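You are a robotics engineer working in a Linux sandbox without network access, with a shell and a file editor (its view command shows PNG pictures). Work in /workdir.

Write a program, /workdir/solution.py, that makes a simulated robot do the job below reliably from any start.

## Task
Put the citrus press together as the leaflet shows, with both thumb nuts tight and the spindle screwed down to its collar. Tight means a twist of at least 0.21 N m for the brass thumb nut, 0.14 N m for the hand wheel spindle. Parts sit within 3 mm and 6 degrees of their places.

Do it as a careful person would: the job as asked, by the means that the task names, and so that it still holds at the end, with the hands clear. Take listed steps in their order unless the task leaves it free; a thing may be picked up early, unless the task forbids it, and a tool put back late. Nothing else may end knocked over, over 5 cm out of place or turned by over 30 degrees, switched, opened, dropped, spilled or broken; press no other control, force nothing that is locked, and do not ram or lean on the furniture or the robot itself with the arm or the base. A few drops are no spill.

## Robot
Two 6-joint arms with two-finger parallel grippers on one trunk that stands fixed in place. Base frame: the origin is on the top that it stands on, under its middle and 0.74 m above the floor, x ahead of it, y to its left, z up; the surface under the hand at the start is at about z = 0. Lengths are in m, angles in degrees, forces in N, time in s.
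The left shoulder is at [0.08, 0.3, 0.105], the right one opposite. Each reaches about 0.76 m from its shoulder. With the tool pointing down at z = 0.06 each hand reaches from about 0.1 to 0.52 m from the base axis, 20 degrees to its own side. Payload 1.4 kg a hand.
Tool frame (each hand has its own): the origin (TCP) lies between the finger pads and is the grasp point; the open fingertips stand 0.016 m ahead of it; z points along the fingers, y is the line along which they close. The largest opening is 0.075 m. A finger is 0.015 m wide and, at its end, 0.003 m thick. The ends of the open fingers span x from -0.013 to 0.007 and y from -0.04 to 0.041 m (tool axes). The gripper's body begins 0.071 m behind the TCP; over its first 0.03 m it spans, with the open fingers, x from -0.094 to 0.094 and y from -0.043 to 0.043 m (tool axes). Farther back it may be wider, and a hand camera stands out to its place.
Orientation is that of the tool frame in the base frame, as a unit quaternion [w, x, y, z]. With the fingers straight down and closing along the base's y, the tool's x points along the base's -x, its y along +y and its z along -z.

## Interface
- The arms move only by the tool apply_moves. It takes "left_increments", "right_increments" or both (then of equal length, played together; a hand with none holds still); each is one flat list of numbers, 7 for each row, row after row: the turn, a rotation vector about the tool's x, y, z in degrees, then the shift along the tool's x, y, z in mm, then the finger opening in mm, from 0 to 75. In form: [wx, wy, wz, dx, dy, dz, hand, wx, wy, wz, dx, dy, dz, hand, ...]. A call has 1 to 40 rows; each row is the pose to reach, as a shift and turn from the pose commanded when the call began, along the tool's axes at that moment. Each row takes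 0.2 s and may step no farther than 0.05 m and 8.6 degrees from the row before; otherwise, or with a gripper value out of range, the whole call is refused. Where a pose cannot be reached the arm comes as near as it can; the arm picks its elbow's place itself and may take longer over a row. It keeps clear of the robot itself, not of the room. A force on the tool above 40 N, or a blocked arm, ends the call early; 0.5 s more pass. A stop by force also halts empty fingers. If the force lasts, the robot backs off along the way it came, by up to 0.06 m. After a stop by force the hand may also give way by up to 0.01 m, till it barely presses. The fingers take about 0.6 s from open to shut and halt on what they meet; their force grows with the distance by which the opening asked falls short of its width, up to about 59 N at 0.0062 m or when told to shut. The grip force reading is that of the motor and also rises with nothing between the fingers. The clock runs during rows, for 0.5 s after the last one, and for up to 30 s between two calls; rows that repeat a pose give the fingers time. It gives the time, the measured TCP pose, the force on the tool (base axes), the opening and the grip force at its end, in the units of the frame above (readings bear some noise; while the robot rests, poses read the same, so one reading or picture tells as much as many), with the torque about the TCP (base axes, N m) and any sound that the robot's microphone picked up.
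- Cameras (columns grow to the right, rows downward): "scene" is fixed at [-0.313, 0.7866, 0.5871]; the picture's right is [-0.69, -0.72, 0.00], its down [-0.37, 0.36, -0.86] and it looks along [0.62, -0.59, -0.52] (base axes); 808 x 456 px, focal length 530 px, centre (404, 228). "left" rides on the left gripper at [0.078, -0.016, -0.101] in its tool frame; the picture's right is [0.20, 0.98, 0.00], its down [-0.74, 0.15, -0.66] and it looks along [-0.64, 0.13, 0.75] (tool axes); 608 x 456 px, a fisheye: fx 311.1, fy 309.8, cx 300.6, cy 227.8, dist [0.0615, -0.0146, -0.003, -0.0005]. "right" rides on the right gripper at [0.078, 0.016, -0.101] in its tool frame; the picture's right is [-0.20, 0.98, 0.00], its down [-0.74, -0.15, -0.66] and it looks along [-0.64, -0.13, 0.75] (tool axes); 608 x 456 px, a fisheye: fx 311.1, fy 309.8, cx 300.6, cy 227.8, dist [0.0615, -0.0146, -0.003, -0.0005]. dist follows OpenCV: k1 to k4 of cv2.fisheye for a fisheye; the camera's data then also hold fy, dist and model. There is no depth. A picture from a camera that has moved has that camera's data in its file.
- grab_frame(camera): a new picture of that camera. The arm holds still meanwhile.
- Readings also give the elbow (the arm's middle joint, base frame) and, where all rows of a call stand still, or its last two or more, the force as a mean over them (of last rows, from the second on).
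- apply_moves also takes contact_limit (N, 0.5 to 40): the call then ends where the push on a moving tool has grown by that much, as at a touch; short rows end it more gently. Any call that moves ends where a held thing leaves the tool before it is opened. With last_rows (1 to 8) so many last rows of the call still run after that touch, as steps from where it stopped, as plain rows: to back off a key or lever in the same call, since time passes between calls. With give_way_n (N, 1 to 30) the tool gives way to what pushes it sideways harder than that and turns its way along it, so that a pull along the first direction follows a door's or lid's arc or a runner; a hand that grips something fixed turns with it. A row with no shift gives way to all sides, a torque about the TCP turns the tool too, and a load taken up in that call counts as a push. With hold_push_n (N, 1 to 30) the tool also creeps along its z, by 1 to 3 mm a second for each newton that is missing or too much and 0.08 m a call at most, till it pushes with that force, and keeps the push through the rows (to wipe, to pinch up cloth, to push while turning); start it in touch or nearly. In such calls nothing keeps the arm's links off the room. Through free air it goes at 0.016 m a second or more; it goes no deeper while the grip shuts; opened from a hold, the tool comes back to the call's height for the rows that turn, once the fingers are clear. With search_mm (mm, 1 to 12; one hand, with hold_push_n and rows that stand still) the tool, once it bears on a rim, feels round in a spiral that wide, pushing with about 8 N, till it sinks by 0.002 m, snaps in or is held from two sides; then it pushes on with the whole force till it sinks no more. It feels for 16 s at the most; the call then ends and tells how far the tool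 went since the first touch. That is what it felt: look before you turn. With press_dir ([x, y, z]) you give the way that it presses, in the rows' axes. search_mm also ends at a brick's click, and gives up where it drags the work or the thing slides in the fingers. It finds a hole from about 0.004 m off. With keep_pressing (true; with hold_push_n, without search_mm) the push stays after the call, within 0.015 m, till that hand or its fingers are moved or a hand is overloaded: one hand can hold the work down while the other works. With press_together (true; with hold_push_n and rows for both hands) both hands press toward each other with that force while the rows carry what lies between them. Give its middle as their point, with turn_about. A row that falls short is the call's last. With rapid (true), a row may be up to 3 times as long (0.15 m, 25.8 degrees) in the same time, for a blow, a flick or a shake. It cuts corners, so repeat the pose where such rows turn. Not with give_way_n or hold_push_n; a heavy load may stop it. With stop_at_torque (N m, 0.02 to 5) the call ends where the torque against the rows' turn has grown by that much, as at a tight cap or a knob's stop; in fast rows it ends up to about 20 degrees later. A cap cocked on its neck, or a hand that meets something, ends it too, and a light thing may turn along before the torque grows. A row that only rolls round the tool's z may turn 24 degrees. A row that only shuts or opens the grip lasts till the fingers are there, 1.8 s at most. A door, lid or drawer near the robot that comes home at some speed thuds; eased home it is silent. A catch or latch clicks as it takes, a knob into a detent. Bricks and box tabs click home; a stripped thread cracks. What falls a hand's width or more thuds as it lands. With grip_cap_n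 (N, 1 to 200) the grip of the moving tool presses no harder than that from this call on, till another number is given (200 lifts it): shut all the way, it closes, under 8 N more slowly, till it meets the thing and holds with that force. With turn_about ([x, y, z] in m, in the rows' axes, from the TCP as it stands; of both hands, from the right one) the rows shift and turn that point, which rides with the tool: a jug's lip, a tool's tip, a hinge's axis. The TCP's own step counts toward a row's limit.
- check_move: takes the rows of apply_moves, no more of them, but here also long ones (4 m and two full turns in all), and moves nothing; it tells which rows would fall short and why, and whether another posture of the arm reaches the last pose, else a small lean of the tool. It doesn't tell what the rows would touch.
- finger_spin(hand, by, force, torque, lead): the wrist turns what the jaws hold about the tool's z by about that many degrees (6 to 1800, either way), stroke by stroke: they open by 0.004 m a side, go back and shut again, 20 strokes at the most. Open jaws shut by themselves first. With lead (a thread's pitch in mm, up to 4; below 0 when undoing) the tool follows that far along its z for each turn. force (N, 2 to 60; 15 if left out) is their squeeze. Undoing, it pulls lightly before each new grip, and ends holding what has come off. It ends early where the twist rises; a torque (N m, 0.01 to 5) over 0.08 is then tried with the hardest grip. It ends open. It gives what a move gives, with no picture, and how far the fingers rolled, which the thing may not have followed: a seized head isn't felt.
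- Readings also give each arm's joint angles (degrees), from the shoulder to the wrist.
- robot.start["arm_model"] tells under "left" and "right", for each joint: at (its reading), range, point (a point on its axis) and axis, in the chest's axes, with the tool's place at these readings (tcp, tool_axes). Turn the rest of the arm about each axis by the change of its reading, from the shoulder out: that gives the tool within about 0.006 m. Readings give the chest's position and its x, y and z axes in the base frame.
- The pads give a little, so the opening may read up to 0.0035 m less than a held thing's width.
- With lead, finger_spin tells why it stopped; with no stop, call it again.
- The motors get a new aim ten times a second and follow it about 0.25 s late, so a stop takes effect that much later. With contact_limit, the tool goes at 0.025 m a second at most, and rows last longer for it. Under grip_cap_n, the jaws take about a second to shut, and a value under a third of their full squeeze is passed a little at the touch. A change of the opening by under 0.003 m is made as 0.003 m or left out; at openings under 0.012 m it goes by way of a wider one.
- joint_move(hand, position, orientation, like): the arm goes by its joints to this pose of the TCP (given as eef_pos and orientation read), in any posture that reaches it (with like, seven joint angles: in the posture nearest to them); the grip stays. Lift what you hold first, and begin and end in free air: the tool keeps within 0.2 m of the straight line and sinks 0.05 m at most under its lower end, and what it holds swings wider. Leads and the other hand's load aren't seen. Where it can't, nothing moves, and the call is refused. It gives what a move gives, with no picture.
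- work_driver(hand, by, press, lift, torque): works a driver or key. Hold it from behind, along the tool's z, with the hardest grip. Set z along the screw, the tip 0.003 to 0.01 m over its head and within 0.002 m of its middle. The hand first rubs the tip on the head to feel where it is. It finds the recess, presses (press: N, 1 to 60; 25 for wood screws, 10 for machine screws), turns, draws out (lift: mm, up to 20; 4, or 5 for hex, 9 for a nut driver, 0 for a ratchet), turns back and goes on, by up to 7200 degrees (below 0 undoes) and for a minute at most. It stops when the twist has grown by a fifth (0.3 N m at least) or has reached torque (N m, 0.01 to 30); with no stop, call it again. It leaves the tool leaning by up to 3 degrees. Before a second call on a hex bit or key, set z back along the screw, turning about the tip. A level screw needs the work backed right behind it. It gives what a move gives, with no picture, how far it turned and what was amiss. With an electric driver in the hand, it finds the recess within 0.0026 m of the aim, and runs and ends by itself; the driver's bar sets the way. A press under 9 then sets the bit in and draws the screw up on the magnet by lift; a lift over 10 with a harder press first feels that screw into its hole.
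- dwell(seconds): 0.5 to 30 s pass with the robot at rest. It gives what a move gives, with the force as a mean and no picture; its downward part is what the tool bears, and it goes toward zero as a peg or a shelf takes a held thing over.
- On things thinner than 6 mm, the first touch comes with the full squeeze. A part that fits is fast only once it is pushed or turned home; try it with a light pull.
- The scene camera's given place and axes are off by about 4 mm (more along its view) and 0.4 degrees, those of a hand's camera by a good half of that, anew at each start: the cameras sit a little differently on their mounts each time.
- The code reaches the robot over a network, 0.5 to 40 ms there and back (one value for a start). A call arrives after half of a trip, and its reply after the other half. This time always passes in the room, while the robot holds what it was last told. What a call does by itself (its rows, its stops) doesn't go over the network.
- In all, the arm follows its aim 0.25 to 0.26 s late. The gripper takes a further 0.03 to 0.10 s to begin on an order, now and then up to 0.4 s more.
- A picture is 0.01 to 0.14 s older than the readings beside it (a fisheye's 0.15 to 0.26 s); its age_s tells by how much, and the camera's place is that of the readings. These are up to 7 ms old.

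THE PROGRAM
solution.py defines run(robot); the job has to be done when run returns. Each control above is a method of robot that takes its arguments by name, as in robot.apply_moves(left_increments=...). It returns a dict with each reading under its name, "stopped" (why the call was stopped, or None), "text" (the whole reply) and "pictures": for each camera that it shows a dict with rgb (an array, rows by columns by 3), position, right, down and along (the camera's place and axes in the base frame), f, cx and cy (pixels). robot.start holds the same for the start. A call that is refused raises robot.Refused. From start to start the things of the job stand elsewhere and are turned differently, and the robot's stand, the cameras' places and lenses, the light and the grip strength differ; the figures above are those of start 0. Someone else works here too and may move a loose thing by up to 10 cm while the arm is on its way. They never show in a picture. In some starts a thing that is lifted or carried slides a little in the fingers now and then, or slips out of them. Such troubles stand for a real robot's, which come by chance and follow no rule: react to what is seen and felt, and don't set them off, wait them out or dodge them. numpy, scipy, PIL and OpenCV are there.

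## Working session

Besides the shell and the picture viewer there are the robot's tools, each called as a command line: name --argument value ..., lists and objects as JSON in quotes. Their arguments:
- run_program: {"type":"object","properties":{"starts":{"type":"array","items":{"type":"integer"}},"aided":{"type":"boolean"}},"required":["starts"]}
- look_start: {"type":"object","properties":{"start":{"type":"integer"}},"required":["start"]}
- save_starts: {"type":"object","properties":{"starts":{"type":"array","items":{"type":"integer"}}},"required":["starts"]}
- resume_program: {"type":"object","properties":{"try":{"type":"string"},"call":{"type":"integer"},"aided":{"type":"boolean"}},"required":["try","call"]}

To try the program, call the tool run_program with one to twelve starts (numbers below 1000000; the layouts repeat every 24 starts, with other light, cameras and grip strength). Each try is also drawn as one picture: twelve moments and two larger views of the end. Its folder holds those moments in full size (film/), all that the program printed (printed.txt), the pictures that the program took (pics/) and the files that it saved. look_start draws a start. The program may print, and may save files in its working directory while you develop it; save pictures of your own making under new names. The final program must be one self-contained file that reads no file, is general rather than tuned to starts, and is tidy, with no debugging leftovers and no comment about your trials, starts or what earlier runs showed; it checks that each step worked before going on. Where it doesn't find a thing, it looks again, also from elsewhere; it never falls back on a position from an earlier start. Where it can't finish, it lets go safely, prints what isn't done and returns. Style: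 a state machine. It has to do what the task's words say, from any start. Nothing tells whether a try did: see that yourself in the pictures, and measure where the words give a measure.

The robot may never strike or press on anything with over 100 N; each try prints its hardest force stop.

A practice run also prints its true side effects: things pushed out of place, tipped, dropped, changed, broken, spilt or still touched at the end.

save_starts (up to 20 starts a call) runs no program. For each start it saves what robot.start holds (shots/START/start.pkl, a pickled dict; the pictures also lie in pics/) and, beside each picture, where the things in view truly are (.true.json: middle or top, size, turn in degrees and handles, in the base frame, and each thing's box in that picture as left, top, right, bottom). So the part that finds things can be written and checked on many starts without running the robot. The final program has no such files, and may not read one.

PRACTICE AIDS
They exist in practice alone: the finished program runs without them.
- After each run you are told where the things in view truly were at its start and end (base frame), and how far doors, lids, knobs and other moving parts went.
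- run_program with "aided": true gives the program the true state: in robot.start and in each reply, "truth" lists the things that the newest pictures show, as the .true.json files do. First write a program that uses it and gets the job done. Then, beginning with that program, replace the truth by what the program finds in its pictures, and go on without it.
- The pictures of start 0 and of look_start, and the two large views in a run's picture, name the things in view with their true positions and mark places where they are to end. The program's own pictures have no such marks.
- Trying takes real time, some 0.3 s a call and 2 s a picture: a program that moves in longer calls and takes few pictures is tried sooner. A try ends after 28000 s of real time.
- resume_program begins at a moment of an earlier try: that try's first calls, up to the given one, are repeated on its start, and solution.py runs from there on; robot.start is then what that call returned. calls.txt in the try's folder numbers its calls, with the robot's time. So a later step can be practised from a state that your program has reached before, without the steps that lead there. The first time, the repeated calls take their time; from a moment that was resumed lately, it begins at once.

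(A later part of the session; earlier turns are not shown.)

```bash
cd /workdir && cat dev/hooks.py dev/fake2.py dev/st.py dev/ed.py dev/feas.py
```

```text
# ===== DEV HOOKS =====
import pickle, io, time, os, sys, zlib, traceback
np.set_printoptions(precision=2, linewidth=200, suppress=True)
_G = globals()
def _named():
    out = {}
    for k, v in _G.items():
        if isinstance(v, (Kind, Shape)) or (isinstance(v, type) and v.__module__ == Kind.__module__): out[id(v)] = k
    return out
class _P(pickle.Pickler):
    def __init__(s, f): super().__init__(f); s.named = _named()
    def persistent_id(s, o):
        if isinstance(o, _Robot): return 'robot'
        if isinstance(o, type): return None
        return s.named.get(id(o))
    def reducer_override(s, o):
        if isinstance(o, type) and id(o) in s.named: return eval, (s.named[id(o)], _Glob())
        return NotImplemented
class _Glob: pass
def _dumps(o):
    f = io.BytesIO(); named = _named()
    class P(pickle.Pickler):
        def persistent_id(s, x):
            if isinstance(x, _Robot): return 'robot'
            return named.get(id(x))
        def reducer_override(s, x):
            if not isinstance(x, type) and id(type(x)) in named and hasattr(x, '__dict__') and not isinstance(x, BaseException):
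                d = dict(x.__dict__)
                if isinstance(x, View): d['rgb'] = cv2.imencode('.png', x.rgb)[1] if _KEEP_RGB[0] else None
                if isinstance(x, Scene): d.pop('fixtures')
                return object.__new__, (type(x),), d
            return NotImplemented
    P(f, 4).dump(o)
    return f.getvalue()
_KEEP_RGB = [True]
def _loads(b, robot=None):
    class U(pickle.Unpickler):
        def persistent_load(s, k): return robot if k == 'robot' else _G[k]
    return U(io.BytesIO(b)).load()
class _Robot:
    def __init__(s, r, calls=0): s.r = r; s.start = r.start; s.Refused = r.Refused; s.calls = calls; s.last = r.start; s.truth = r.start.get('truth'); s.t = r.start.get('time_s', 0)
    def __getattr__(s, n):
        def f(**k):
            s.calls += 1
            rep = getattr(s.r, n)(**k)
            if n != 'grab_frame': s.last = rep
            if rep.get('truth'): s.truth = rep['truth']
            s.t = rep.get('time_s', s.t)
            _log(('call', s.calls, n, k, {a: b for a, b in rep.items() if a not in ('pictures', 'text', 'truth')}, rep['text'] if rep.get('stopped') or 'sound' in str(list(rep)) else None))
            return rep
        return f
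def _log(e):
    with open('log.pkl', 'ab') as f: pickle.dump(e, f)
def dbg(*a):
    with open('dbg.txt', 'a') as f: print(f'[{_R[0].calls} {_R[0].t:.0f}s]' if _R[0] else '', *a, file=f)
_R = [None]
_look = Rig.look
def _look_logged(self, arm):
    v = _look(self, arm); v.call = self.robot.calls
    _KEEP_RGB[0] = True
    _log(('view', self.robot.calls, zlib.compress(_dumps((self.scene, v)), 1), self.robot.truth))
    return v
Rig.look = _look_logged
def _truth_errors(job):
    T = _R[0].truth or []
    names = {'press base': BASE, 'steel juice cup': CUP, 'yellow pulp sieve': SIEVE, 'funnel cradle': CRADLE, 'press funnel': FUNNEL, 'orange reamer cone': CONE, 'press dome': DOME, 'green yoke': YOKE, 'long black sleeve': SLEEVE, 'hand wheel spindle': SPINDLE, 'brass thumb nut': NUT, 'beech peg board': BOARD, 'leaflet': LEAFLET}
    e = job.errand
    if not e or e.thing.pose is None: return ''
    c = [np.array(t['centre']) * 1000 - carry(e.thing.world(), [e.thing.kind.shape.middle])[0] for t in T if names.get(t['name']) is e.thing.kind]
    b = [np.array(t['centre']) * 1000 - carry(job.scene.base.world(), [BASE.shape.middle])[0] for t in T if t['name'] == 'press base']
    if b: job._off = b[0]
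    return (min(c, key=length) - getattr(job, '_off', 0)).round(1) if c else ''
def _enter(self, state):
    _KEEP_RGB[0] = state.__name__ in ('find_base', 'find_parts', 'search')
    views = self.lookout.views
    if not _KEEP_RGB[0]: self.lookout.views = []
    os.makedirs('snap', exist_ok=True) if False else None
    _log(('state', _R[0].calls, state.__name__, zlib.compress(_dumps(self), 1)))
    self.lookout.views = views
    e = self.errand; t0 = time.process_time()
    dbg(state.__name__, *((e.thing.name, e.arm.name, 'tilt %.0f' % angle_between(e.hold.tool[:3, 2], -np.eye(3)[2]), 'w', e.hold.width, 'relay' * (e.spot is not None)) if e and state.__name__ == 'reach' else ()), 'cpu %.0f' % t0)
    if state.__name__ in STOP_AT: return None
    return state()
STOP_AT = []
Job.enter = _enter
_measure = Scene.measure
def _measure_logged(self, view, things=None):
    o = _measure(self, view, things)
    if sys._getframe(1).f_code.co_name not in ('try_out',):
        dbg('    see', getattr(view, 'call', ''), view.arm.name[0], ' '.join('%s:%.2f' % (t.name[:4], s.agreement) for t, s in o.items()))
    return o
Scene.measure = _measure_logged
_print = print
def print(*a, **k):
    _print(*a, **k)
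    if 'file' not in k: dbg('PRINT', *a)
def tr(name, z=.1):
    return [(np.round(np.array(t['centre']) * 1000).astype(int).tolist(), t['yaw'], t['tilt']) for t in _R[0].truth or [] if name in t['name'] and t['centre'][2] > z]
RESUME = None
def run(robot):
    if RESUME:
        ent = []
        with open(f'/workdir/runs/{RESUME[0]}/log.pkl', 'rb') as f:
            while True:
                try: e = pickle.load(f)
                except EOFError: break
                if e[0] == 'start': start = e[1]
                if e[0] == 'state' and e[1] == RESUME[1]: ent.append(e)
        e = ent[0] if len(RESUME) < 3 else ([x for x in ent if x[2] == RESUME[2]] or ent)[-1]
        robot = _R[0] = _Robot(robot, e[1]); _log(('start', start))
        job = _loads(zlib.decompress(e[3]), robot); job.scene.fixtures = Scene(start).fixtures
        for v in job.lookout.views: v.rgb = cv2.imdecode(v.rgb, 1)
        def same(h, kind): return next((x for x in kind.holds if np.allclose(x.tool, h.tool)), h)
        job.steps = STEPS[len(STEPS) - len(job.steps):] if job.steps else []
        state = getattr(job, RESUME[2] if len(RESUME) > 2 else e[2])
    else:
        robot = _R[0] = _Robot(robot); _log(('start', dict(robot.start)))
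        job = Job(robot); state = job.get_up
    try: job.run(state)
    finally: job.lookout.views = []; _log(('state', robot.calls, 'end', zlib.compress(_dumps(job), 1))); _print('time', round(robot.t), 'cpu', round(time.process_time()), 'left', [s.kind.name for s in job.steps][:2])
"""blind kinematic smoke test of the states after the survey"""
import sys,types,os,numpy as np
sys.path.insert(0,'/workdir/dev');from fake import fake
m=types.ModuleType('sol');sys.modules['sol']=m;exec(compile(open('/workdir/solution.py').read(),'solution.py','exec'),m.__dict__);G=m.__dict__
off=open('/workdir/dev/off.py').read();exec(off[off.index('NAMES='):off.index('def old_views')]+off[off.index('def seed'):off.index('import zlib')],G)
for s in sys.argv[1:]:
    r=fake(G,int(s));J=[];ap=r.apply_moves
    def apply_moves(**k):
        rep=ap(**k)
        for a in ('left','right'):
            if rep[a+'_opening']==0: rep[a+'_opening']=J[0].errand.hold.width/1000
        if 'stop_at_torque' in k: rep['stopped']='torque'
        else: rep['stopped']=None
        return rep
    r.apply_moves=apply_moves
    m.Scene.measure=lambda *a,**k:{};m.Scene.refit=lambda *a,**k:True
    m.Rig.look=lambda self,arm:None;m.Arm.yielding=lambda s,q:np.zeros(6)
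    def get_up(self):
        J.append(self);sc=self.scene
        for arm in sc.arms: self.rig.rise(arm);arm.leads=arm.leads*0
        m.FRICTION=m.FRICTION*0
        m.seed(sc,r.start['truth']);lf=sc.things[1];sp=sc.all(m.SPINDLE)[0]
        if sp.pose is not None: sp.pose=m.shift(*sp.pose[:2,3])@m.turn(2,90)@m.shift(-37)@m.SPINDLE.rests[0]
        a=np.radians(-45 if lf.pose is None or abs(m.heading(lf.pose[:3,1]))>25 else 0);sc.walls=np.array([[np.cos(a),np.sin(a),0,690 if a==0 else 545]]);sc.wall_found=True
        self.planner.floor=m.CRUISE
        return self.choose
    m.Job.get_up=get_up
    m.run(r)
"""helpers: job snapshot at a state"""
exec(open('/workdir/dev/off.py').read())
def job_at(run,call,name=None):
    out=None
    for e in entries(run):
        if e[0]=='start': st=e[1]
        if e[0]=='state' and e[1]<=call and (name is None or e[2]==name): out=e
    job=_loads(zlib.decompress(out[3]));job.scene.fixtures=Scene(st).fixtures
    job.steps=STEPS[len(STEPS)-len(job.steps):]
    print('at',out[1],out[2]);return job
def dbg(*a): print(*a)
def layout(sc):
    for t in sc.known(): w=t.world();print('  %-10s'%t.name,w[:3,3].round(),'yaw %.0f'%heading(w[:3,X] if w[2,2]>.7 else w[:3,Z]),'in' if t.holder else '')
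    print('  wall',sc.walls if sc.wall_found else None,'feet',[a.foot[:3,3].round() for a in sc.arms])
class Ed:
    def __init__(s,p): s.p='/workdir/'+p;s.s=open(s.p).read()
    def __enter__(s): return s
    def __exit__(s,t,*a):
        if t is None: open(s.p,'w').write(s.s)
    def r(s,a,b):
        assert s.s.count(a)==1,(s.s.count(a),a);s.s=s.s.replace(a,b)
    def span(s,a,b,new):
        assert s.s.count(a)==1,(s.s.count(a),a);i=s.s.index(a);j=s.s.index(b,i+1) if b else len(s.s);s.s=s.s[:i]+new+s.s[j:]
exec(open('/workdir/dev/off.py').read())
from lay import things
for s in map(int,sys.argv[1:]):
    st=start_of(s);sc=Scene(st);T=things(s);seed(sc,T);pl=Planner(sc);pl.floor=CRUISE;lf=sc.things[1]
    a=np.radians(-45 if lf.pose is None or abs(heading(lf.pose[:3,1]))>25 else 0);sc.walls=np.array([[np.cos(a),np.sin(a),0,690 if a==0 else 545]])
    if sc.base.pose is None: print(s,'no base');continue
    out=[];t0=time.time()
    sp=sc.all(SPINDLE)[0]
    if sp.pose is not None: sp.pose=None
    for step in STEPS:
        c=[t for t in sc.all(step.kind) if not t.fitted];th=c[0];goal=Place(sc.base.pose@step.seat,step.narrows[0]-step.seat[2,3]+7,step.twist>0)
        if th.pose is None: out.append(th.name[:4]+'?')
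        else:
            r=pl.transfer(th,Place(th.world()),goal)
            if r: out.append('%s:%s%d/%.0f'%(th.name[:4],r[1].name[0],angle_between(r[2].tool[:3,2],-np.eye(3)[2]).round(),r[0]))
            else:
                t=time.time();sp=pl.stopover(th,Place(th.world()),goal);out.append(th.name[:4].upper()+(':relay%.0fs/%.0f/z%.0f'%(time.time()-t,sp[0],sp[1].world[2,3]) if sp is not None else ':FAIL'))
        if step.twist:
            b=pl.best_swing(th,goal,[]);out.append('(%s%d %d)'%(b[0].name[0],angle_between(b[1].tool[:3,2],-np.eye(3)[2]).round(),b[3].max()) if b else '(NOSWING)')
        sc.put(th,goal.world,sc.base,[0]*6);th.fitted=True
    print(s,round(time.time()-t0)," ".join(out[-7:]),flush=True)
## ctx5: dev/fake2.py S = blind smoke test of whole job; dev/x2.py tighten experiment; batch 015 launched 16:57
```

```bash
cd /workdir && sed -n 42,58p src/50_scene.py; cat dev/off.py; cat dev/x2.py dev/x3.py; cat dev/fake.py
```

```text
        self.arms = [Arm('left', start, 0), Arm('right', start, size)]
        kinds = (BASE, LEAFLET, BOARD, YOKE, SIEVE, CONE, NUT, NUT, SLEEVE, SLEEVE, SPINDLE, CRADLE, FUNNEL, CUP, DOME)
        self.things = [Thing(kind, slice(2 * size + 6 * i, 2 * size + 6 * i + 6)) for i, kind in enumerate(kinds)]
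        self.base = self.things[0]
        self.covariance = np.diag(np.r_[CALIBRATION_SPREAD, CALIBRATION_SPREAD, np.zeros(6 * len(kinds))] ** 2)
        self.last_read = {arm: arm.read for arm in self.arms}
        chest = 1000 * np.array(start['chest position'])
        foot = Shape(Lathe([(0, 0), (58, 0), (58, 8), (48, 8), (48, 150), (0, 150)]), box((-37, 37), (-101, 101), (0, 12)))
        mast = Shape(Lathe([(0, 0), (56, 0), (56, 110), (0, 110)]),
                     Block([(x + lean, y, z) for x in (-35, 35) for y in (-35, 35) for lean, z in ((0, 100), (-160, 700))]))
        self.fixtures = [(foot, arm.foot) for arm in self.arms] + [(mast, shift(*chest[:2]))]
        # Until the wall is found, it may stand anywhere beyond the room that the arms take up at the start.
        normals = turn(Z, np.arange(0, 360, 15))[:, :3, X]
        taken = [(normals @ centres[0].T + radii).max(1) for centres, radii in (arm.balls(arm.q, OPEN) for arm in self.arms)]
        taken += [normals @ arm.foot[:3, 3] + 255 for arm in self.arms]
        self.walls, self.wall_found = np.c_[normals, np.max(taken, 0) + SILL], False

"""offline helpers: load the src library and replay recorded pictures"""
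import pickle,glob,sys,time,numpy as np,cv2
sys.path.insert(0,'/workdir/dev')
for f in sorted(glob.glob('/workdir/src/*.py')): exec(compile(open(f).read(),f,'exec'))
np.set_printoptions(precision=2,linewidth=220,suppress=True)
NAMES={'press base':BASE,'steel juice cup':CUP,'yellow pulp sieve':SIEVE,'funnel cradle':CRADLE,'press funnel':FUNNEL,'orange reamer cone':CONE,'press dome':DOME,'green yoke':YOKE,'long black sleeve':SLEEVE,'hand wheel spindle':SPINDLE,'brass thumb nut':NUT,'beech peg board':BOARD,'leaflet':LEAFLET}
def true_pose(t):
    k=NAMES[t['name']];c=np.array(t['centre'])*1000
    return shift(*c)@turn(Z,t['yaw'])@turn(Y,t['tilt'])@shift(z=-t['size'][2]*500)
def old_views(run,scene):
    import lib0
    L=pickle.load(open(f'/workdir/runs/{run}/log.pkl','rb'));V=[];arms={a.name:a for a in scene.arms}
    for e in L:
        if e[0]=='move':
            for a in scene.arms: a.take(e[4])
            arms[e[1]].aim=lib0.ik(e[1],e[2],e[3])
        if e[0]=='pic':
            p=dict(e[3]);p['rgb']=cv2.imdecode(p['png'],1)[:,:,::-1].copy();v=View(p,arms[e[1]],scene.other(arms[e[1]]));v.truth=e[5];v.tag=e[2];V.append(v)
    return V
def start_of(s): return pickle.load(open(f'/workdir/shots/{s}/start.pkl','rb'))
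def overlay(scene,v,k=2,things=None,flip=True):
    im=cv2.resize((255*(v.rgb[:,:,::-1]/255.)**.75).astype(np.uint8),None,fx=k,fy=k,interpolation=cv2.INTER_CUBIC)
    for t in things or scene.known():
        w=t.world();P,_=scene.visible_edges(v,t,w)
        for u in v.lens.pixels(carry(inverse(v.camera())@w,P)):
            u=((u+.5)*k).astype(int);im[u[1]-(k>2):u[1]+1,u[0]-(k>2):u[0]+1]=(0,0,255) if t.kind.colour not in('orange',) else (255,0,0)
    return cv2.rotate(im,cv2.ROTATE_180) if flip else im
def grid(ims,n,path='/tmp/a.png'):
    h=max(i.shape[0] for i in ims);w=max(i.shape[1] for i in ims)
    ims=[cv2.copyMakeBorder(i,0,h-i.shape[0],0,w-i.shape[1],cv2.BORDER_CONSTANT) for i in ims]
    while len(ims)%n: ims.append(np.zeros_like(ims[0]))
    cv2.imwrite(path,np.vstack([np.hstack(ims[i:i+n]) for i in range(0,len(ims),n)]))
def seed(scene,T,noise=0):
    used=set()
    for t in T:
        if t['name'] not in NAMES: continue
        th=[x for x in scene.all(NAMES[t['name']]) if x not in used][0];used.add(th)
        th.true=true_pose(t);scene.put(th,shift(*RANDOM.normal(size=2)*noise)@th.true,None,[.02,.02,3*bool(th.kind.period),3+noise,3+noise,.1] if th.kind is not SPINDLE else [2,2,3,3,3,1])
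import zlib,io
_hk=open('/workdir/dev/hooks.py').read()
exec(_hk[:_hk.index('class _Robot')].replace("_G = globals()","_G = globals()\nclass _Robot: pass"))
def entries(run):
    with open(f'/workdir/runs/{run}/log.pkl','rb') as f:
        while 1:
            try: yield pickle.load(f)
            except EOFError: return
def snap(e,start):
    sc,v=_loads(zlib.decompress(e[2]));sc.fixtures=Scene(start).fixtures;v.rgb=cv2.imdecode(v.rgb,1);v.truth=e[3];return sc,v
def views_of(run):
    """fresh scene + all views of a run, bound to it"""
    V=[]
    for e in entries(run):
        if e[0]=='start': st=e[1];sc=Scene(st)
        if e[0]=='view':
            _,v=snap(e,st);v.arm=sc.arms[v.arm.side<0];v.lens=v.arm.lens;v.arm_balls=getattr(v,'arm_balls',None) or v.other_arm;V.append(v)
    T={(t['name'],tuple(t['centre'])):t for t in st.get('truth',[])+[t for v in V for t in v.truth or []]}
    return sc,V,list(T.values()),st
def why(sc,arm,q,opening,ignore=()):
    c,r=arm.balls(q,opening);c=c[0];out=[((c[:,2]-r)[30:].min(),'floor',(c[:,2]-r)[30:].argmin()+30)]
    for n,(sh,p) in [('fix',f) for f in sc.fixtures]+[(t.name,(t.kind.shape,t.world())) for t in sc.known() if t not in ignore]:
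        g=(sh.gap(carry(inverse(p),c))-r)[:-4 if n=='fix' else None];out.append((g.min(),n,g.argmin()))
    return [(round(g),n,int(i),c[i].round().astype(int).tolist()) for g,n,i in sorted(out)[:2]]
PAD_FRICTION = 1.9
def _tighten(self):
    e,rig,sc,step=self.errand,self.rig,self.scene,self.steps[0];arm=e.arm;th=e.thing
    wide=gape(e.hold.width+SWING_ROOM);span=min(e.span,44)
    def note(tag,cut=None):
        L=rig.robot.last;p=arm.tool()[:3,3]-self.seat().world[:3,3]
        tz=L[arm.name+'_ft_torque'][2]+np.cross(p/1000,L[arm.name+'_force'])[2]
        want=self.seat().world@e.turned@e.hold.tool
        ang=-twist_of(arm.tool()@inverse(want))[2]
        v=rig.look(arm);f=sc.refit(v,sc.base,[0,0,3,3,3,0])
        dbg('  X',tag,'ang %.1f'%ang,'Tz %.2f'%tz,'open %.1f'%arm.opening,arm.squeeze,tr(th.name),tr('base',0),[L[k] for k in L if 'sound' in k and L[k]],cut or '')
        return ang
    def turn_by(span,pace,**k):
        n=int(np.ceil(span/pace));a=np.arange(1,n+1)/n*span
        return rig.lead(arm,shift(z=max(self.height(),0))@self.seat().world@e.turned@turn(Z,-a)@e.hold.tool,push=0,relax=False,**k)
    def back(a):
        rig.open(arm,wide);self.swing(max(a,5),0,lift=2)
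    turn_by(span,1.3,stop_at_torque=0.1);back(note('free'))
    second=th.kind is NUT and len(self.steps)==2
    for T in ((0.3,0.3) if second else (0.1,0.2,0.3,0.45) if th.kind is NUT else (0.07,0.14,0.2,0.3)):
        for k in range(5):
            rig.shut(arm,40);cut=turn_by(span,1.3,stop_at_torque=T);back(note('stop %.2f'%T,cut))
            if cut: break
    if not second:
        for F in (8,15,25):
            rig.shut(arm,F);cut=turn_by(min(span,22),1.3);back(note('grip %d'%F,cut))
    th.fitted=True
    self.withdraw(arm,th)
    return self.check
_tighten.__name__='tighten';Job.tighten=_tighten
def run(robot):
    sc=Scene(robot.start);out=[];rng=np.random.default_rng(int(robot.start['left_eef_pos'][0]*1e4))
    for a in sc.arms: a.calibration*=0
    for k in range(260):
        a=sc.arms[k%2];mast=k%6>3
        while 1:
            q=rng.uniform((-130,-65,100 if mast else 125,0,-75,-115),(130,30,170,86,75,115),(400,6))
            T=a.drawn_tool(q);c,r=a.balls(q,75)
            g=length((c[:,:43]-(np.zeros(3) if mast else a.foot[:3,3]))[...,:2])-r[:43]+1000*(c[:,:43,2]>230)
            out_=unit((T[:,:3,3]-(np.zeros(3) if mast else a.foot[:3,3]))*[1,1,0])
            T0=pose_of(np.eye(3),85*out_+[0,0,10])@T;q0=joint_angles(a.drawn_root,T0)
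            ok=(g.min(1)>25)&(g.min(1)<50)&(T[:,2,3]>10)&(T[:,2,3]<170)&(T[:,2,2]<-.3)&(a.leeway(q0)>2)&((q0[:,0]*a.side)<125)
            if ok.any(): i=ok.argmax();break
        P=T0[i]@twisted(np.linspace(0,1,30)[:,None]*twist_of(inverse(T0[i])@T[i]))
        pre=a.drawn_tool(np.linspace(a.read,q0[i],10)[1:-1]);P=np.concatenate([pre,P])
        rows=twist_of(inverse(a.drawn_tool(a.read))@P);op=float(rng.choice([20,45,75]))
        try: rep=robot.check_move(**{a.name+'_increments':np.c_[rows,np.full(len(rows),op)].round(3).ravel().tolist()})
        except robot.Refused as e: rep={'text':'REFUSED '+str(e)}
        out.append((a.name,op,P,rep['text']))
    pickle.dump((robot.start['chest position'],out),open('probe.pkl','wb'));print(out[0][3][:500])
"""a kinematic fake robot for catching plain errors"""
import pickle,numpy as np,sys,os
def fake(G,s):
    st=pickle.load(open(f'/workdir/shots/{s}/start.pkl','rb'))
    sys.path.insert(0,'/workdir/dev');os.chdir('/workdir');from lay import things
    st['truth']=things(s);os.makedirs('/tmp/fk',exist_ok=True);os.chdir('/tmp/fk');os.system('rm -f /tmp/fk/*')
    class F:
        class Refused(Exception):pass
        start=st
        def __init__(s):
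            s.sc=G['Scene'](st);s.rep={k:v for k,v in st.items() if k!='pictures'}
        def apply_moves(s,**k):
            for a in s.sc.arms:
                r=k.get(a.name+'_increments')
                if r is None: continue
                r=np.reshape(r,(-1,7));assert len(r)<=40
                P=G['twisted'](np.vstack([np.zeros(6),r[:,:6]]));d=G['twist_of'](G['inverse'](P[:-1])@P[1:]);assert G['length'](d[:,:3]).max()<8.6 and G['length'](d[:,3:]).max()<50,d
                T=a.drawn_tool(a.read)@P[-1];q=a.read=G['joint_angles'](a.drawn_root,T)
                s.rep[a.name+'_joint angles']=[-a.side*q[0],q[1],0,q[2],q[3],90+a.side*q[4],-a.side*q[5]];s.rep[a.name+'_eef_pos']=T[:3,3]/1000;s.rep[a.name+'_opening']=r[-1,6]/1000
                s.rep['time_s']+=.5+.2*len(r)
            return dict(s.rep)
        def grab_frame(s,camera): return {'pictures':st['pictures'],'text':''}
    return F()
if __name__=='__main__':
    G={'__name__':'sol'};import types;m=types.ModuleType('sol');sys.modules['sol']=m;exec(compile(open('/workdir/solution.py').read(),'solution.py','exec'),m.__dict__)
    for s in sys.argv[1:]: m.run(fake(m.__dict__,int(s)))
```

View /workdir/start0/pics/000_scene.png

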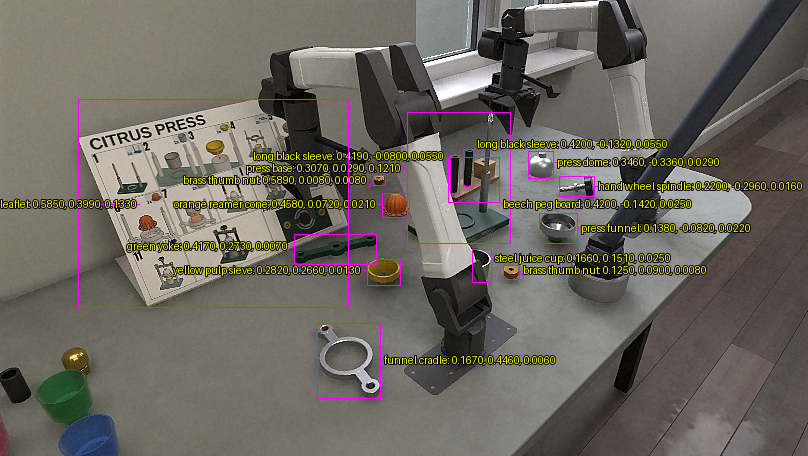

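```bash
cd /workdir && ls runs | tail -20; grep -h "  X " runs/015_start0/dbg.txt runs/015_start2/dbg.txt runs/015_start3/dbg.txt | cut -c1-220 | head -90
```

```text
011_start35
012_start0
012_start2
012_start4
013_start2
014_start2
015_start0
015_start1
015_start10
015_start11
015_start2
015_start3
015_start4
015_start5
015_start6
015_start7
015_start8
015_start9
016_start0
016_start2
[354 805s]   X free ang 43.7 Tz 0.08 open 49.0 0.1 [([174, 7, 236], 85.0, 0)] [([246, 7, 121], -180.0, 0)] [] 
[359 812s]   X stop 0.10 ang 2.0 Tz -0.08 open 27.0 31.8 [([174, 7, 236], 83.0, 0)] [([246, 7, 121], -180.0, 0)] [] stopped in row 3 (right hand): the torque grew by the amount asked; the commanded pose is now the measur
[364 821s]   X stop 0.20 ang 8.8 Tz -0.04 open 26.7 32.6 [([174, 7, 236], 74.0, 0)] [([246, 7, 121], -180.0, 0)] [] stopped in row 8 (right hand): the torque grew by the amount asked; the commanded pose is now the measur
[369 828s]   X stop 0.30 ang 3.6 Tz -0.14 open 26.4 32.1 [([174, 7, 236], 71.0, 0)] [([246, 7, 121], -180.0, 0)] [] stopped in row 4 (right hand): the torque grew by the amount asked; the commanded pose is now the measur
[374 837s]   X stop 0.45 ang 11.3 Tz -0.05 open 26.4 31.2 [([174, 7, 236], 65.0, 0)] [([246, 7, 121], -180.0, 0)] [] stopped in row 11 (right hand): the torque grew by the amount asked; the commanded pose is now the meas
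[379 848s]   X grip 8 ang 21.4 Tz 0.20 open 27.5 7.6 [([174, 7, 236], 65.0, 0)] [([246, 7, 121], -180.0, 0)] [] 
[384 858s]   X grip 15 ang 21.2 Tz 0.20 open 27.3 14.4 [([174, 7, 236], 65.0, 0)] [([246, 7, 121], -180.0, 0)] [] 
[389 868s]   X grip 25 ang 20.3 Tz 0.32 open 27.0 26.8 [([174, 7, 236], 64.0, 0)] [([246, 7, 121], -180.0, 0)] [] 
[522 1383s]   X free ang 43.0 Tz 0.06 open 49.3 0.1 [([318, 7, 236], -9.0, 0), ([174, 7, 236], 65.0, 0)] [([246, 7, 121], -180.0, 0)] [] 
[527 1391s]   X stop 0.30 ang 2.5 Tz -0.02 open 26.4 31.2 [([318, 7, 236], -10.0, 0), ([174, 7, 236], 65.0, 0)] [([246, 7, 121], -180.0, 0)] [] stopped in row 4 (right hand): the torque grew by the amount asked; the comm
[532 1398s]   X stop 0.30 ang 2.6 Tz 0.02 open 26.4 31.7 [([318, 7, 236], -10.0, 0), ([174, 7, 236], 65.0, 0)] [([246, 7, 121], -180.0, 0)] [] stopped in row 4 (right hand): the torque grew by the amount asked; the comma
[615 1656s]   X free ang 43.4 Tz 0.08 open 68.7 0.0 [([247, 7, 232], -50.0, 0)] [([246, 7, 121], -180.0, 0)] [] 
[620 1676s]   X stop 0.07 ang 43.4 Tz 0.13 open 48.4 32.6 [([247, 7, 231], -93.0, 0)] [([246, 7, 121], -180.0, 0)] [] 
[625 1684s]   X stop 0.07 ang 6.2 Tz -0.06 open 49.0 32.5 [([247, 7, 231], -99.0, 0)] [([246, 7, 121], -180.0, 0)] [] stopped in row 6 (left hand): the torque grew by the amount asked; the commanded pose is now the measu
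[630 1701s]   X stop 0.14 ang 42.9 Tz 0.19 open 48.4 32.7 [([247, 7, 231], -142.0, 0)] [([246, 7, 121], -180.0, 0)] [] 
[635 1720s]   X stop 0.14 ang 43.7 Tz 0.24 open 48.1 31.8 [([247, 7, 231], 176.0, 0)] [([246, 7, 121], -180.0, 0)] [] 
[640 1740s]   X stop 0.14 ang 43.5 Tz 0.17 open 48.7 32.2 [([247, 7, 231], 133.0, 0)] [([246, 7, 121], -180.0, 0)] [] 
[645 1759s]   X stop 0.14 ang 43.1 Tz 0.22 open 47.8 32.4 [([247, 7, 231], 91.0, 0)] [([246, 7, 121], -180.0, 0)] [] 
[650 1779s]   X stop 0.14 ang 43.4 Tz 0.14 open 49.0 32.6 [([247, 7, 230], 48.0, 0)] [([246, 7, 121], -180.0, 0)] [] 
[655 1798s]   X stop 0.20 ang 42.6 Tz 0.20 open 48.1 31.1 [([247, 7, 230], 6.0, 0)] [([246, 7, 121], -180.0, 0)] [] 
[660 1818s]   X stop 0.20 ang 42.8 Tz 0.20 open 48.7 32.3 [([247, 7, 230], -37.0, 0)] [([246, 7, 121], -180.0, 0)] [] 
[665 1837s]   X stop 0.20 ang 42.9 Tz 0.19 open 48.7 32.1 [([247, 7, 230], -80.0, 0)] [([246, 7, 121], -180.0, 0)] [] 
[670 1856s]   X stop 0.20 ang 43.1 Tz 0.19 open 48.4 32.6 [([247, 7, 230], -122.0, 0)] [([246, 7, 121], -180.0, 0)] [] 
[675 1876s]   X stop 0.20 ang 43.3 Tz 0.22 open 49.0 32.8 [([247, 7, 229], -166.0, 0)] [([246, 7, 121], -180.0, 0)] [] 
[680 1892s]   X stop 0.30 ang 42.9 Tz 0.18 open 47.6 32.2 [([247, 7, 229], 151.0, 0)] [([246, 7, 121], -180.0, 0)] [] 
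[685 1912s]   X stop 0.30 ang 43.0 Tz 0.29 open 49.0 32.6 [([247, 7, 229], 109.0, 0)] [([246, 7, 121], -180.0, 0)] [] 
[690 1922s]   X stop 0.30 ang 10.6 Tz 0.09 open 48.1 32.6 [([247, 7, 229], 98.0, 0)] [([246, 7, 121], -180.0, 0)] [] stopped in row 10 (left hand): the torque grew by the amount asked; the commanded pose is now the measu
[695 1932s]   X grip 8 ang 20.7 Tz 0.32 open 49.6 10.6 [([247, 7, 229], 98.0, 0)] [([246, 7, 121], -180.0, 0)] [] 
[700 1943s]   X grip 15 ang 20.2 Tz 0.53 open 49.3 16.0 [([247, 7, 229], 98.0, 0)] [([246, 7, 121], -180.0, 0)] [] 
[705 1953s]   X grip 25 ang 19.8 Tz 0.84 open 49.0 27.4 [([247, 7, 229], 98.0, 0)] [([246, 7, 121], -180.0, 0)] [] 
```

```bash
cd /workdir && for d in runs/015_start*; do echo "$d: $(tail -n 3 $d/printed.txt | tr '\n' '|' | cut -c1-260)"; done
```

```text
runs/015_start0: reach: the left arm was stopped (left hand out of reach, approached as far as the arm can)|Not done: cradle, funnel, cone, dome, sleeve, sleeve, yoke, nut, nut, spindle|time 270 cpu 29 left ['cradle', 'funnel']|
runs/015_start1: check: the spindle sits 3.0 mm and 1 degrees off|The press is put together.|time 3338 cpu 89 left []|
runs/015_start10: choose: no way is found to take the cradle to its place|Not done: cradle, funnel, cone, dome, sleeve, sleeve, yoke, nut, nut, spindle|time 268 cpu 78 left ['cradle', 'funnel']|
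runs/015_start11: choose: no way is found to take the spindle to its place|Not done: spindle|time 1615 cpu 243 left ['spindle']|
runs/015_start2: screw: the nut does not go down its thread|The press is put together.|time 1962 cpu 72 left []|
runs/015_start3: Not done: nut, nut, spindle|give_up: the right arm was stopped (stopped in row 12 (right hand): the arm was blocked; the commanded pose is now the measured one)|time 640 cpu 56 left ['nut', 'nut']|
runs/015_start4: reach: the left arm was stopped (left hand out of reach, approached as far as the arm can)|Not done: nut, spindle|time 1642 cpu 93 left ['nut', 'spindle']|
runs/015_start5: recover: the left arm was stopped (left hand out of reach, approached as far as the arm can)|Not done: cone, dome, sleeve, sleeve, yoke, nut, nut, spindle|time 401 cpu 42 left ['cone', 'dome']|
runs/015_start6: search: the cone is not to be found|Not done: cone, dome, sleeve, sleeve, yoke, nut, nut, spindle|time 1371 cpu 150 left ['cone', 'dome']|
runs/015_start7: check: the spindle sits 5.4 mm and 1 degrees off|The press is put together.|time 2072 cpu 85 left []|
runs/015_start8: The press is put together.|time 1844 cpu 73 left []|
runs/015_start9: Not done: cradle, funnel, cone, dome, sleeve, sleeve, yoke, nut, nut, spindle|give_up: the left arm was stopped (stopped in row 6 (left hand): the held thing left the tool; the commanded pose is now the measured one)|time 339 cpu 40 left ['cradle', 'funnel']|
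```

```bash
cd /workdir && for s in 1 4 7 8 11; do echo start $s; grep -h "  X " runs/015_start$s/dbg.txt | sed -E 's/\[\(\[[0-9, -]+121\].*\)\] \[/[/; s/stopped in row.*grew.*/STOP/' | awk '{o=""; for(i=4;i<=NF;i++) o=o" "$i; print o}' | cut -c1-130; done | sed -E 's/\(\[[-0-9]+, [-0-9]+, ([0-9]+)\], ([-0-9.]+), 0\)/\1:\2/g' | awk '{printf "%s;", $0; if (NR%2==0) print ""}' | head -90
```

```text
start 1; free ang 43.4 Tz 0.08 open 49.1 0.1 [236:-153.0] [];
 stop 0.10 ang 0.6 Tz -0.09 open 26.9 36.3 [236:-154.0] [] STOP; stop 0.20 ang 0.4 Tz -0.05 open 26.9 33.6 [236:-154.0] [] STOP;
 stop 0.30 ang 1.0 Tz -0.05 open 26.9 33.4 [236:-155.0] [] STOP; stop 0.45 ang 42.9 Tz 0.24 open 27.0 34.4 [236:-162.0] [];
 stop 0.45 ang 42.8 Tz 0.29 open 27.0 36.6 [236:-164.0] []; stop 0.45 ang 42.5 Tz 0.35 open 26.9 35.7 [236:-166.0] [];
 stop 0.45 ang 37.2 Tz 0.13 open 26.5 33.6 [236:-168.0] [] STOP; grip 8 ang 21.4 Tz 0.17 open 27.6 8.7 [236:-168.0] [];
 grip 15 ang 21.2 Tz 0.18 open 27.3 14.8 [236:-168.0] []; grip 25 ang 21.0 Tz 0.21 open 27.0 25.0 [236:-168.0] [];
 free ang 43.6 Tz 0.08 open 49.4 0.0 [236:-167.0, 236:-110.0] []; stop 0.30 ang 43.1 Tz 0.25 open 27.0 33.5 [236:-167.0, 236:-112.0] [];
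 stop 0.30 ang 2.2 Tz 0.04 open 26.9 33.6 [236:-167.0, 236:-112.0] [] STOP; stop 0.30 ang 43.8 Tz 0.10 open 26.5 32.3 [236:-167.0, 236:-114.0] [];
 stop 0.30 ang 0.8 Tz 0.09 open 26.7 34.0 [236:-167.0, 236:-114.0] [] STOP; free ang 43.8 Tz 0.14 open 69.2 0.1 [230:-149.0] [];
 stop 0.07 ang 43.3 Tz 0.19 open 48.5 36.2 [230:168.0] []; stop 0.07 ang 43.2 Tz 0.20 open 48.8 36.4 [230:125.0] [];
 stop 0.07 ang 14.9 Tz -0.16 open 48.2 33.3 [230:110.0] [] STOP; stop 0.14 ang 43.0 Tz 0.19 open 48.9 36.9 [230:66.0] [];
 stop 0.14 ang 43.0 Tz 0.22 open 47.8 35.5 [230:23.0] []; stop 0.14 ang 42.7 Tz 0.20 open 49.1 36.7 [229:-20.0] [];
 stop 0.14 ang 43.1 Tz 0.19 open 47.7 35.2 [229:-63.0] []; stop 0.14 ang 31.1 Tz -0.05 open 49.0 36.7 [229:-94.0] [] STOP;
 stop 0.20 ang 8.0 Tz 0.51 open 49.0 37.0 [229:-102.0] [] STOP; stop 0.30 ang 1.3 Tz -0.29 open 48.9 36.2 [229:-102.0] [] STOP;
 grip 8 ang 20.5 Tz 0.26 open 48.2 4.9 [229:-102.0] []; grip 15 ang 21.0 Tz 0.42 open 48.1 9.7 [229:-102.0] [];
 grip 25 ang 20.4 Tz 0.58 open 47.8 21.5 [229:-102.0] []; free ang 43.7 Tz 0.12 open 69.2 0.0 [229:-102.0] [];
 stop 0.07 ang -0.1 Tz -0.17 open 47.8 32.9 [229:-102.0] [] STOP; stop 0.14 ang 0.3 Tz -0.18 open 47.8 35.3 [229:-102.0] [] STOP;
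 stop 0.20 ang 0.1 Tz -0.20 open 47.8 36.4 [229:-102.0] [] STOP; stop 0.30 ang 0.2 Tz -0.10 open 47.8 35.9 [229:-102.0] [] STOP;
 grip 8 ang 21.1 Tz 0.19 open 49.1 5.9 [229:-102.0] []; grip 15 ang 20.6 Tz 0.36 open 48.8 15.5 [229:-102.0] [];
 grip 25 ang 19.8 Tz 0.46 open 48.9 26.2 [229:-102.0] []; free ang 43.7 Tz 0.08 open 68.8 0.1 [229:-102.0] [];
 stop 0.07 ang -0.0 Tz -0.21 open 48.8 36.0 [229:-102.0] [] STOP; stop 0.14 ang 0.3 Tz -0.18 open 48.8 35.3 [229:-101.0] [] STOP;
 stop 0.20 ang 0.7 Tz -0.08 open 48.8 35.9 [229:-102.0] [] STOP; stop 0.30 ang 0.3 Tz -0.07 open 48.8 36.1 [229:-102.0] [] STOP;
 grip 8 ang 21.4 Tz 0.28 open 48.4 6.3 [229:-102.0] []; grip 15 ang 20.5 Tz 0.21 open 48.2 9.9 [229:-102.0] [];
 grip 25 ang 20.3 Tz 0.37 open 48.0 21.8 [229:-102.0] [];start 4;
 free ang 43.8 Tz 0.12 open 49.5 0.1 [236:23.0] []; stop 0.10 ang 0.8 Tz -0.15 open 26.9 32.3 [236:24.0] [] STOP;
 stop 0.20 ang 6.5 Tz 0.01 open 26.5 30.3 [236:24.0] [] STOP; stop 0.30 ang 11.8 Tz -0.14 open 26.5 30.6 [236:20.0] [] STOP;
 stop 0.45 ang 42.8 Tz 0.09 open 26.7 30.7 [236:14.0] []; stop 0.45 ang 42.8 Tz 0.23 open 26.9 31.5 [236:12.0] [];
 stop 0.45 ang 42.8 Tz 0.28 open 26.9 33.2 [236:10.0] []; stop 0.45 ang 42.4 Tz 0.25 open 26.9 33.4 [236:8.0] [];
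 stop 0.45 ang 42.3 Tz 0.28 open 26.9 35.3 [236:7.0] []; grip 8 ang 21.3 Tz 0.09 open 27.4 4.5 [236:7.0] [];
 grip 15 ang 20.8 Tz 0.14 open 27.1 10.1 [236:7.0] []; grip 25 ang 21.0 Tz 0.06 open 26.9 21.9 [236:6.0] [];
start 7; free ang 43.4 Tz 0.09 open 49.3 0.1 [236:28.0] [];
 stop 0.10 ang 1.2 Tz -0.03 open 26.7 32.3 [236:28.0] [] STOP; stop 0.20 ang 1.7 Tz -0.06 open 26.7 32.4 [236:28.0] [] STOP;
 stop 0.30 ang 5.1 Tz -0.08 open 27.0 36.8 [236:23.0] [] STOP; stop 0.45 ang 42.1 Tz 0.29 open 27.0 33.1 [236:14.0] [];
 stop 0.45 ang 1.8 Tz 0.13 open 26.7 34.4 [236:13.0] [] STOP; grip 8 ang 21.3 Tz 0.18 open 27.0 6.9 [236:13.0] [];
 grip 15 ang 20.8 Tz 0.17 open 27.0 10.1 [236:13.0] []; grip 25 ang 20.8 Tz 0.08 open 26.7 21.0 [236:13.0] [];
 free ang 43.2 Tz 0.03 open 49.0 0.0 [236:13.0, 236:99.0] []; stop 0.30 ang 43.0 Tz 0.23 open 26.4 32.5 [236:13.0, 236:56.0] [];
 stop 0.30 ang 3.4 Tz 0.05 open 27.0 37.4 [236:13.0, 236:53.0] [] STOP; stop 0.30 ang 25.8 Tz 0.07 open 26.7 30.0 [236:13.0, 236:46.0] [] STOP;
 free ang 44.0 Tz 0.08 open 69.3 0.0 [231:17.0] []; stop 0.07 ang 42.7 Tz 0.16 open 47.6 34.5 [231:-27.0] [];
 stop 0.07 ang 42.9 Tz 0.15 open 49.0 35.9 [230:-70.0] []; stop 0.07 ang 43.3 Tz 0.15 open 48.1 32.8 [230:-115.0] [];
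 stop 0.07 ang 42.9 Tz 0.16 open 49.0 36.0 [230:-159.0] []; stop 0.07 ang 42.8 Tz 0.11 open 48.1 32.3 [230:157.0] [];
 stop 0.14 ang 43.1 Tz 0.16 open 48.7 35.2 [230:114.0] []; stop 0.14 ang 43.1 Tz 0.17 open 48.7 32.5 [229:70.0] [];
 stop 0.14 ang 42.8 Tz 0.18 open 48.4 32.7 [229:27.0] []; stop 0.14 ang 11.4 Tz -0.14 open 49.0 32.8 [229:15.0] [] STOP;
 stop 0.20 ang 10.9 Tz -0.14 open 47.6 32.5 [229:3.0] [] STOP; stop 0.30 ang 2.8 Tz 0.05 open 49.0 32.7 [229:0.0] [] STOP;
 grip 8 ang 21.3 Tz 0.29 open 49.0 6.3 [229:0.0] []; grip 15 ang 21.1 Tz 0.54 open 48.7 12.6 [229:0.0] [];
 grip 25 ang 20.0 Tz 0.90 open 48.4 22.7 [229:0.0] []; free ang 43.9 Tz 0.11 open 68.7 0.1 [229:0.0] [];
 stop 0.07 ang 0.4 Tz -0.24 open 48.7 32.1 [229:0.0] [] STOP; stop 0.14 ang 0.8 Tz -0.23 open 48.4 34.7 [229:1.0] [] STOP;
 stop 0.20 ang 0.9 Tz -0.27 open 48.4 34.4 [229:1.0] [] STOP; stop 0.30 ang 1.2 Tz -0.20 open 48.4 31.7 [229:0.0] [] STOP;
 grip 8 ang 20.4 Tz 0.27 open 49.6 5.5 [229:0.0] []; grip 15 ang 19.8 Tz 0.60 open 49.3 16.2 [229:0.0] [];
 grip 25 ang 19.4 Tz 0.85 open 49.0 28.6 [229:0.0] []; free ang 44.2 Tz 0.11 open 68.7 0.1 [229:0.0] [];
 stop 0.07 ang -0.3 Tz -0.24 open 48.4 35.6 [229:1.0] [] STOP; stop 0.14 ang 0.9 Tz -0.09 open 48.7 35.6 [229:0.0] [] STOP;
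 stop 0.20 ang 0.5 Tz 0.10 open 48.7 35.9 [229:0.0] [] STOP; stop 0.30 ang 0.2 Tz -0.22 open 48.7 33.0 [229:1.0] [] STOP;
 grip 8 ang 21.8 Tz 0.14 open 48.4 4.8 [229:0.0] []; grip 15 ang 20.8 Tz 0.27 open 48.4 10.9 [229:0.0] [];
 grip 25 ang 20.4 Tz 0.48 open 48.1 24.1 [229:0.0] [];start 8;
 free ang 43.9 Tz 0.11 open 49.2 0.1 [236:133.0] []; stop 0.10 ang 0.8 Tz -0.08 open 27.0 34.7 [236:132.0] [] STOP;
 stop 0.20 ang 1.9 Tz -0.00 open 27.0 34.0 [236:130.0] [] STOP; stop 0.30 ang 5.5 Tz 0.00 open 27.0 34.2 [236:124.0] [] STOP;
 stop 0.45 ang 10.7 Tz -0.07 open 26.7 34.8 [236:115.0] [] STOP; grip 8 ang 21.5 Tz 0.15 open 27.6 9.1 [236:115.0] [];
 grip 15 ang 21.5 Tz 0.25 open 27.3 15.3 [236:115.0] []; grip 25 ang 20.9 Tz 0.18 open 27.0 25.3 [236:115.0] [];
 free ang 43.4 Tz 0.06 open 49.5 0.1 [236:115.0, 236:-146.0] []; stop 0.30 ang 14.9 Tz -0.03 open 26.4 33.1 [236:115.0, 236:-157.0] [] STOP;
 stop 0.30 ang 16.1 Tz 0.03 open 26.4 30.9 [236:115.0, 236:-157.0] [] STOP; free ang 43.6 Tz 0.11 open 69.3 0.0 [232:98.0] [];
 stop 0.07 ang 43.0 Tz 0.19 open 48.6 33.2 [231:55.0] []; stop 0.07 ang 43.4 Tz 0.17 open 48.9 35.1 [231:11.0] [];
 stop 0.07 ang 43.3 Tz 0.17 open 48.0 35.5 [231:-32.0] []; stop 0.07 ang 43.3 Tz 0.18 open 48.9 37.2 [231:-75.0] [];
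 stop 0.07 ang 43.3 Tz 0.18 open 47.7 35.8 [231:-118.0] []; stop 0.14 ang 43.5 Tz 0.14 open 49.2 33.7 [230:-162.0] [];
 stop 0.14 ang 43.3 Tz 0.17 open 47.7 33.4 [230:153.0] []; stop 0.14 ang 43.3 Tz 0.17 open 48.9 36.0 [230:110.0] [];
 stop 0.14 ang 36.9 Tz -0.04 open 48.3 35.8 [230:73.0] [] STOP; stop 0.20 ang 44.1 Tz 0.18 open 48.0 34.8 [230:29.0] [];
 stop 0.20 ang 43.7 Tz 0.16 open 48.9 37.2 [229:-16.0] []; stop 0.20 ang 43.4 Tz 0.18 open 47.7 36.2 [229:-59.0] [];
 stop 0.20 ang 42.9 Tz 0.35 open 49.2 36.5 [229:-102.0] []; stop 0.20 ang 7.3 Tz -0.14 open 47.7 34.6 [229:-110.0] [] STOP;
 stop 0.30 ang 3.9 Tz 0.29 open 48.0 32.3 [229:-112.0] [] STOP; grip 8 ang 21.6 Tz 0.32 open 49.8 7.9 [229:-112.0] [];
 grip 15 ang 21.2 Tz 0.54 open 49.5 16.8 [229:-112.0] []; grip 25 ang 20.8 Tz 0.96 open 49.2 22.2 [229:-113.0] [];
start 11; free ang 43.5 Tz 0.09 open 48.6 0.0 [236:-97.0] [];
 stop 0.10 ang 0.3 Tz 0.01 open 26.9 35.0 [236:-98.0] [] STOP; stop 0.20 ang 0.7 Tz -0.13 open 26.9 35.0 [236:-99.0] [] STOP;
 stop 0.30 ang 1.3 Tz 0.06 open 26.9 35.0 [236:-100.0] [] STOP; stop 0.45 ang 42.8 Tz 0.32 open 26.9 35.4 [236:-107.0] [];
 stop 0.45 ang 42.5 Tz 0.40 open 26.9 38.3 [236:-110.0] []; stop 0.45 ang 4.3 Tz -0.08 open 26.2 34.9 [236:-110.0] [] STOP;
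 grip 8 ang 21.3 Tz 0.15 open 27.5 9.4 [236:-110.0] []; grip 15 ang 21.3 Tz 0.18 open 27.2 16.9 [236:-110.0] [];
 grip 25 ang 20.6 Tz 0.29 open 26.9 24.7 [236:-111.0] []; free ang 43.3 Tz 0.11 open 49.3 0.0 [236:-111.0, 236:169.0] [];
 stop 0.30 ang 13.9 Tz 0.13 open 26.9 34.7 [236:-111.0, 236:155.0] [] STOP; stop 0.30 ang 12.4 Tz -0.10 open 26.6 33.3 [236:-111.0, 236:148.0] [] STOP;
 free ang 43.4 Tz 0.11 open 49.3 0.1 [236:-111.0, 236:148.0] []; stop 0.30 ang 0.7 Tz 0.03 open 26.2 34.0 [236:-111.0, 236:148.0] [] STOP;
 stop 0.30 ang 0.3 Tz -0.03 open 26.2 34.4 [236:-111.0, 236:148.0] [] STOP;
```

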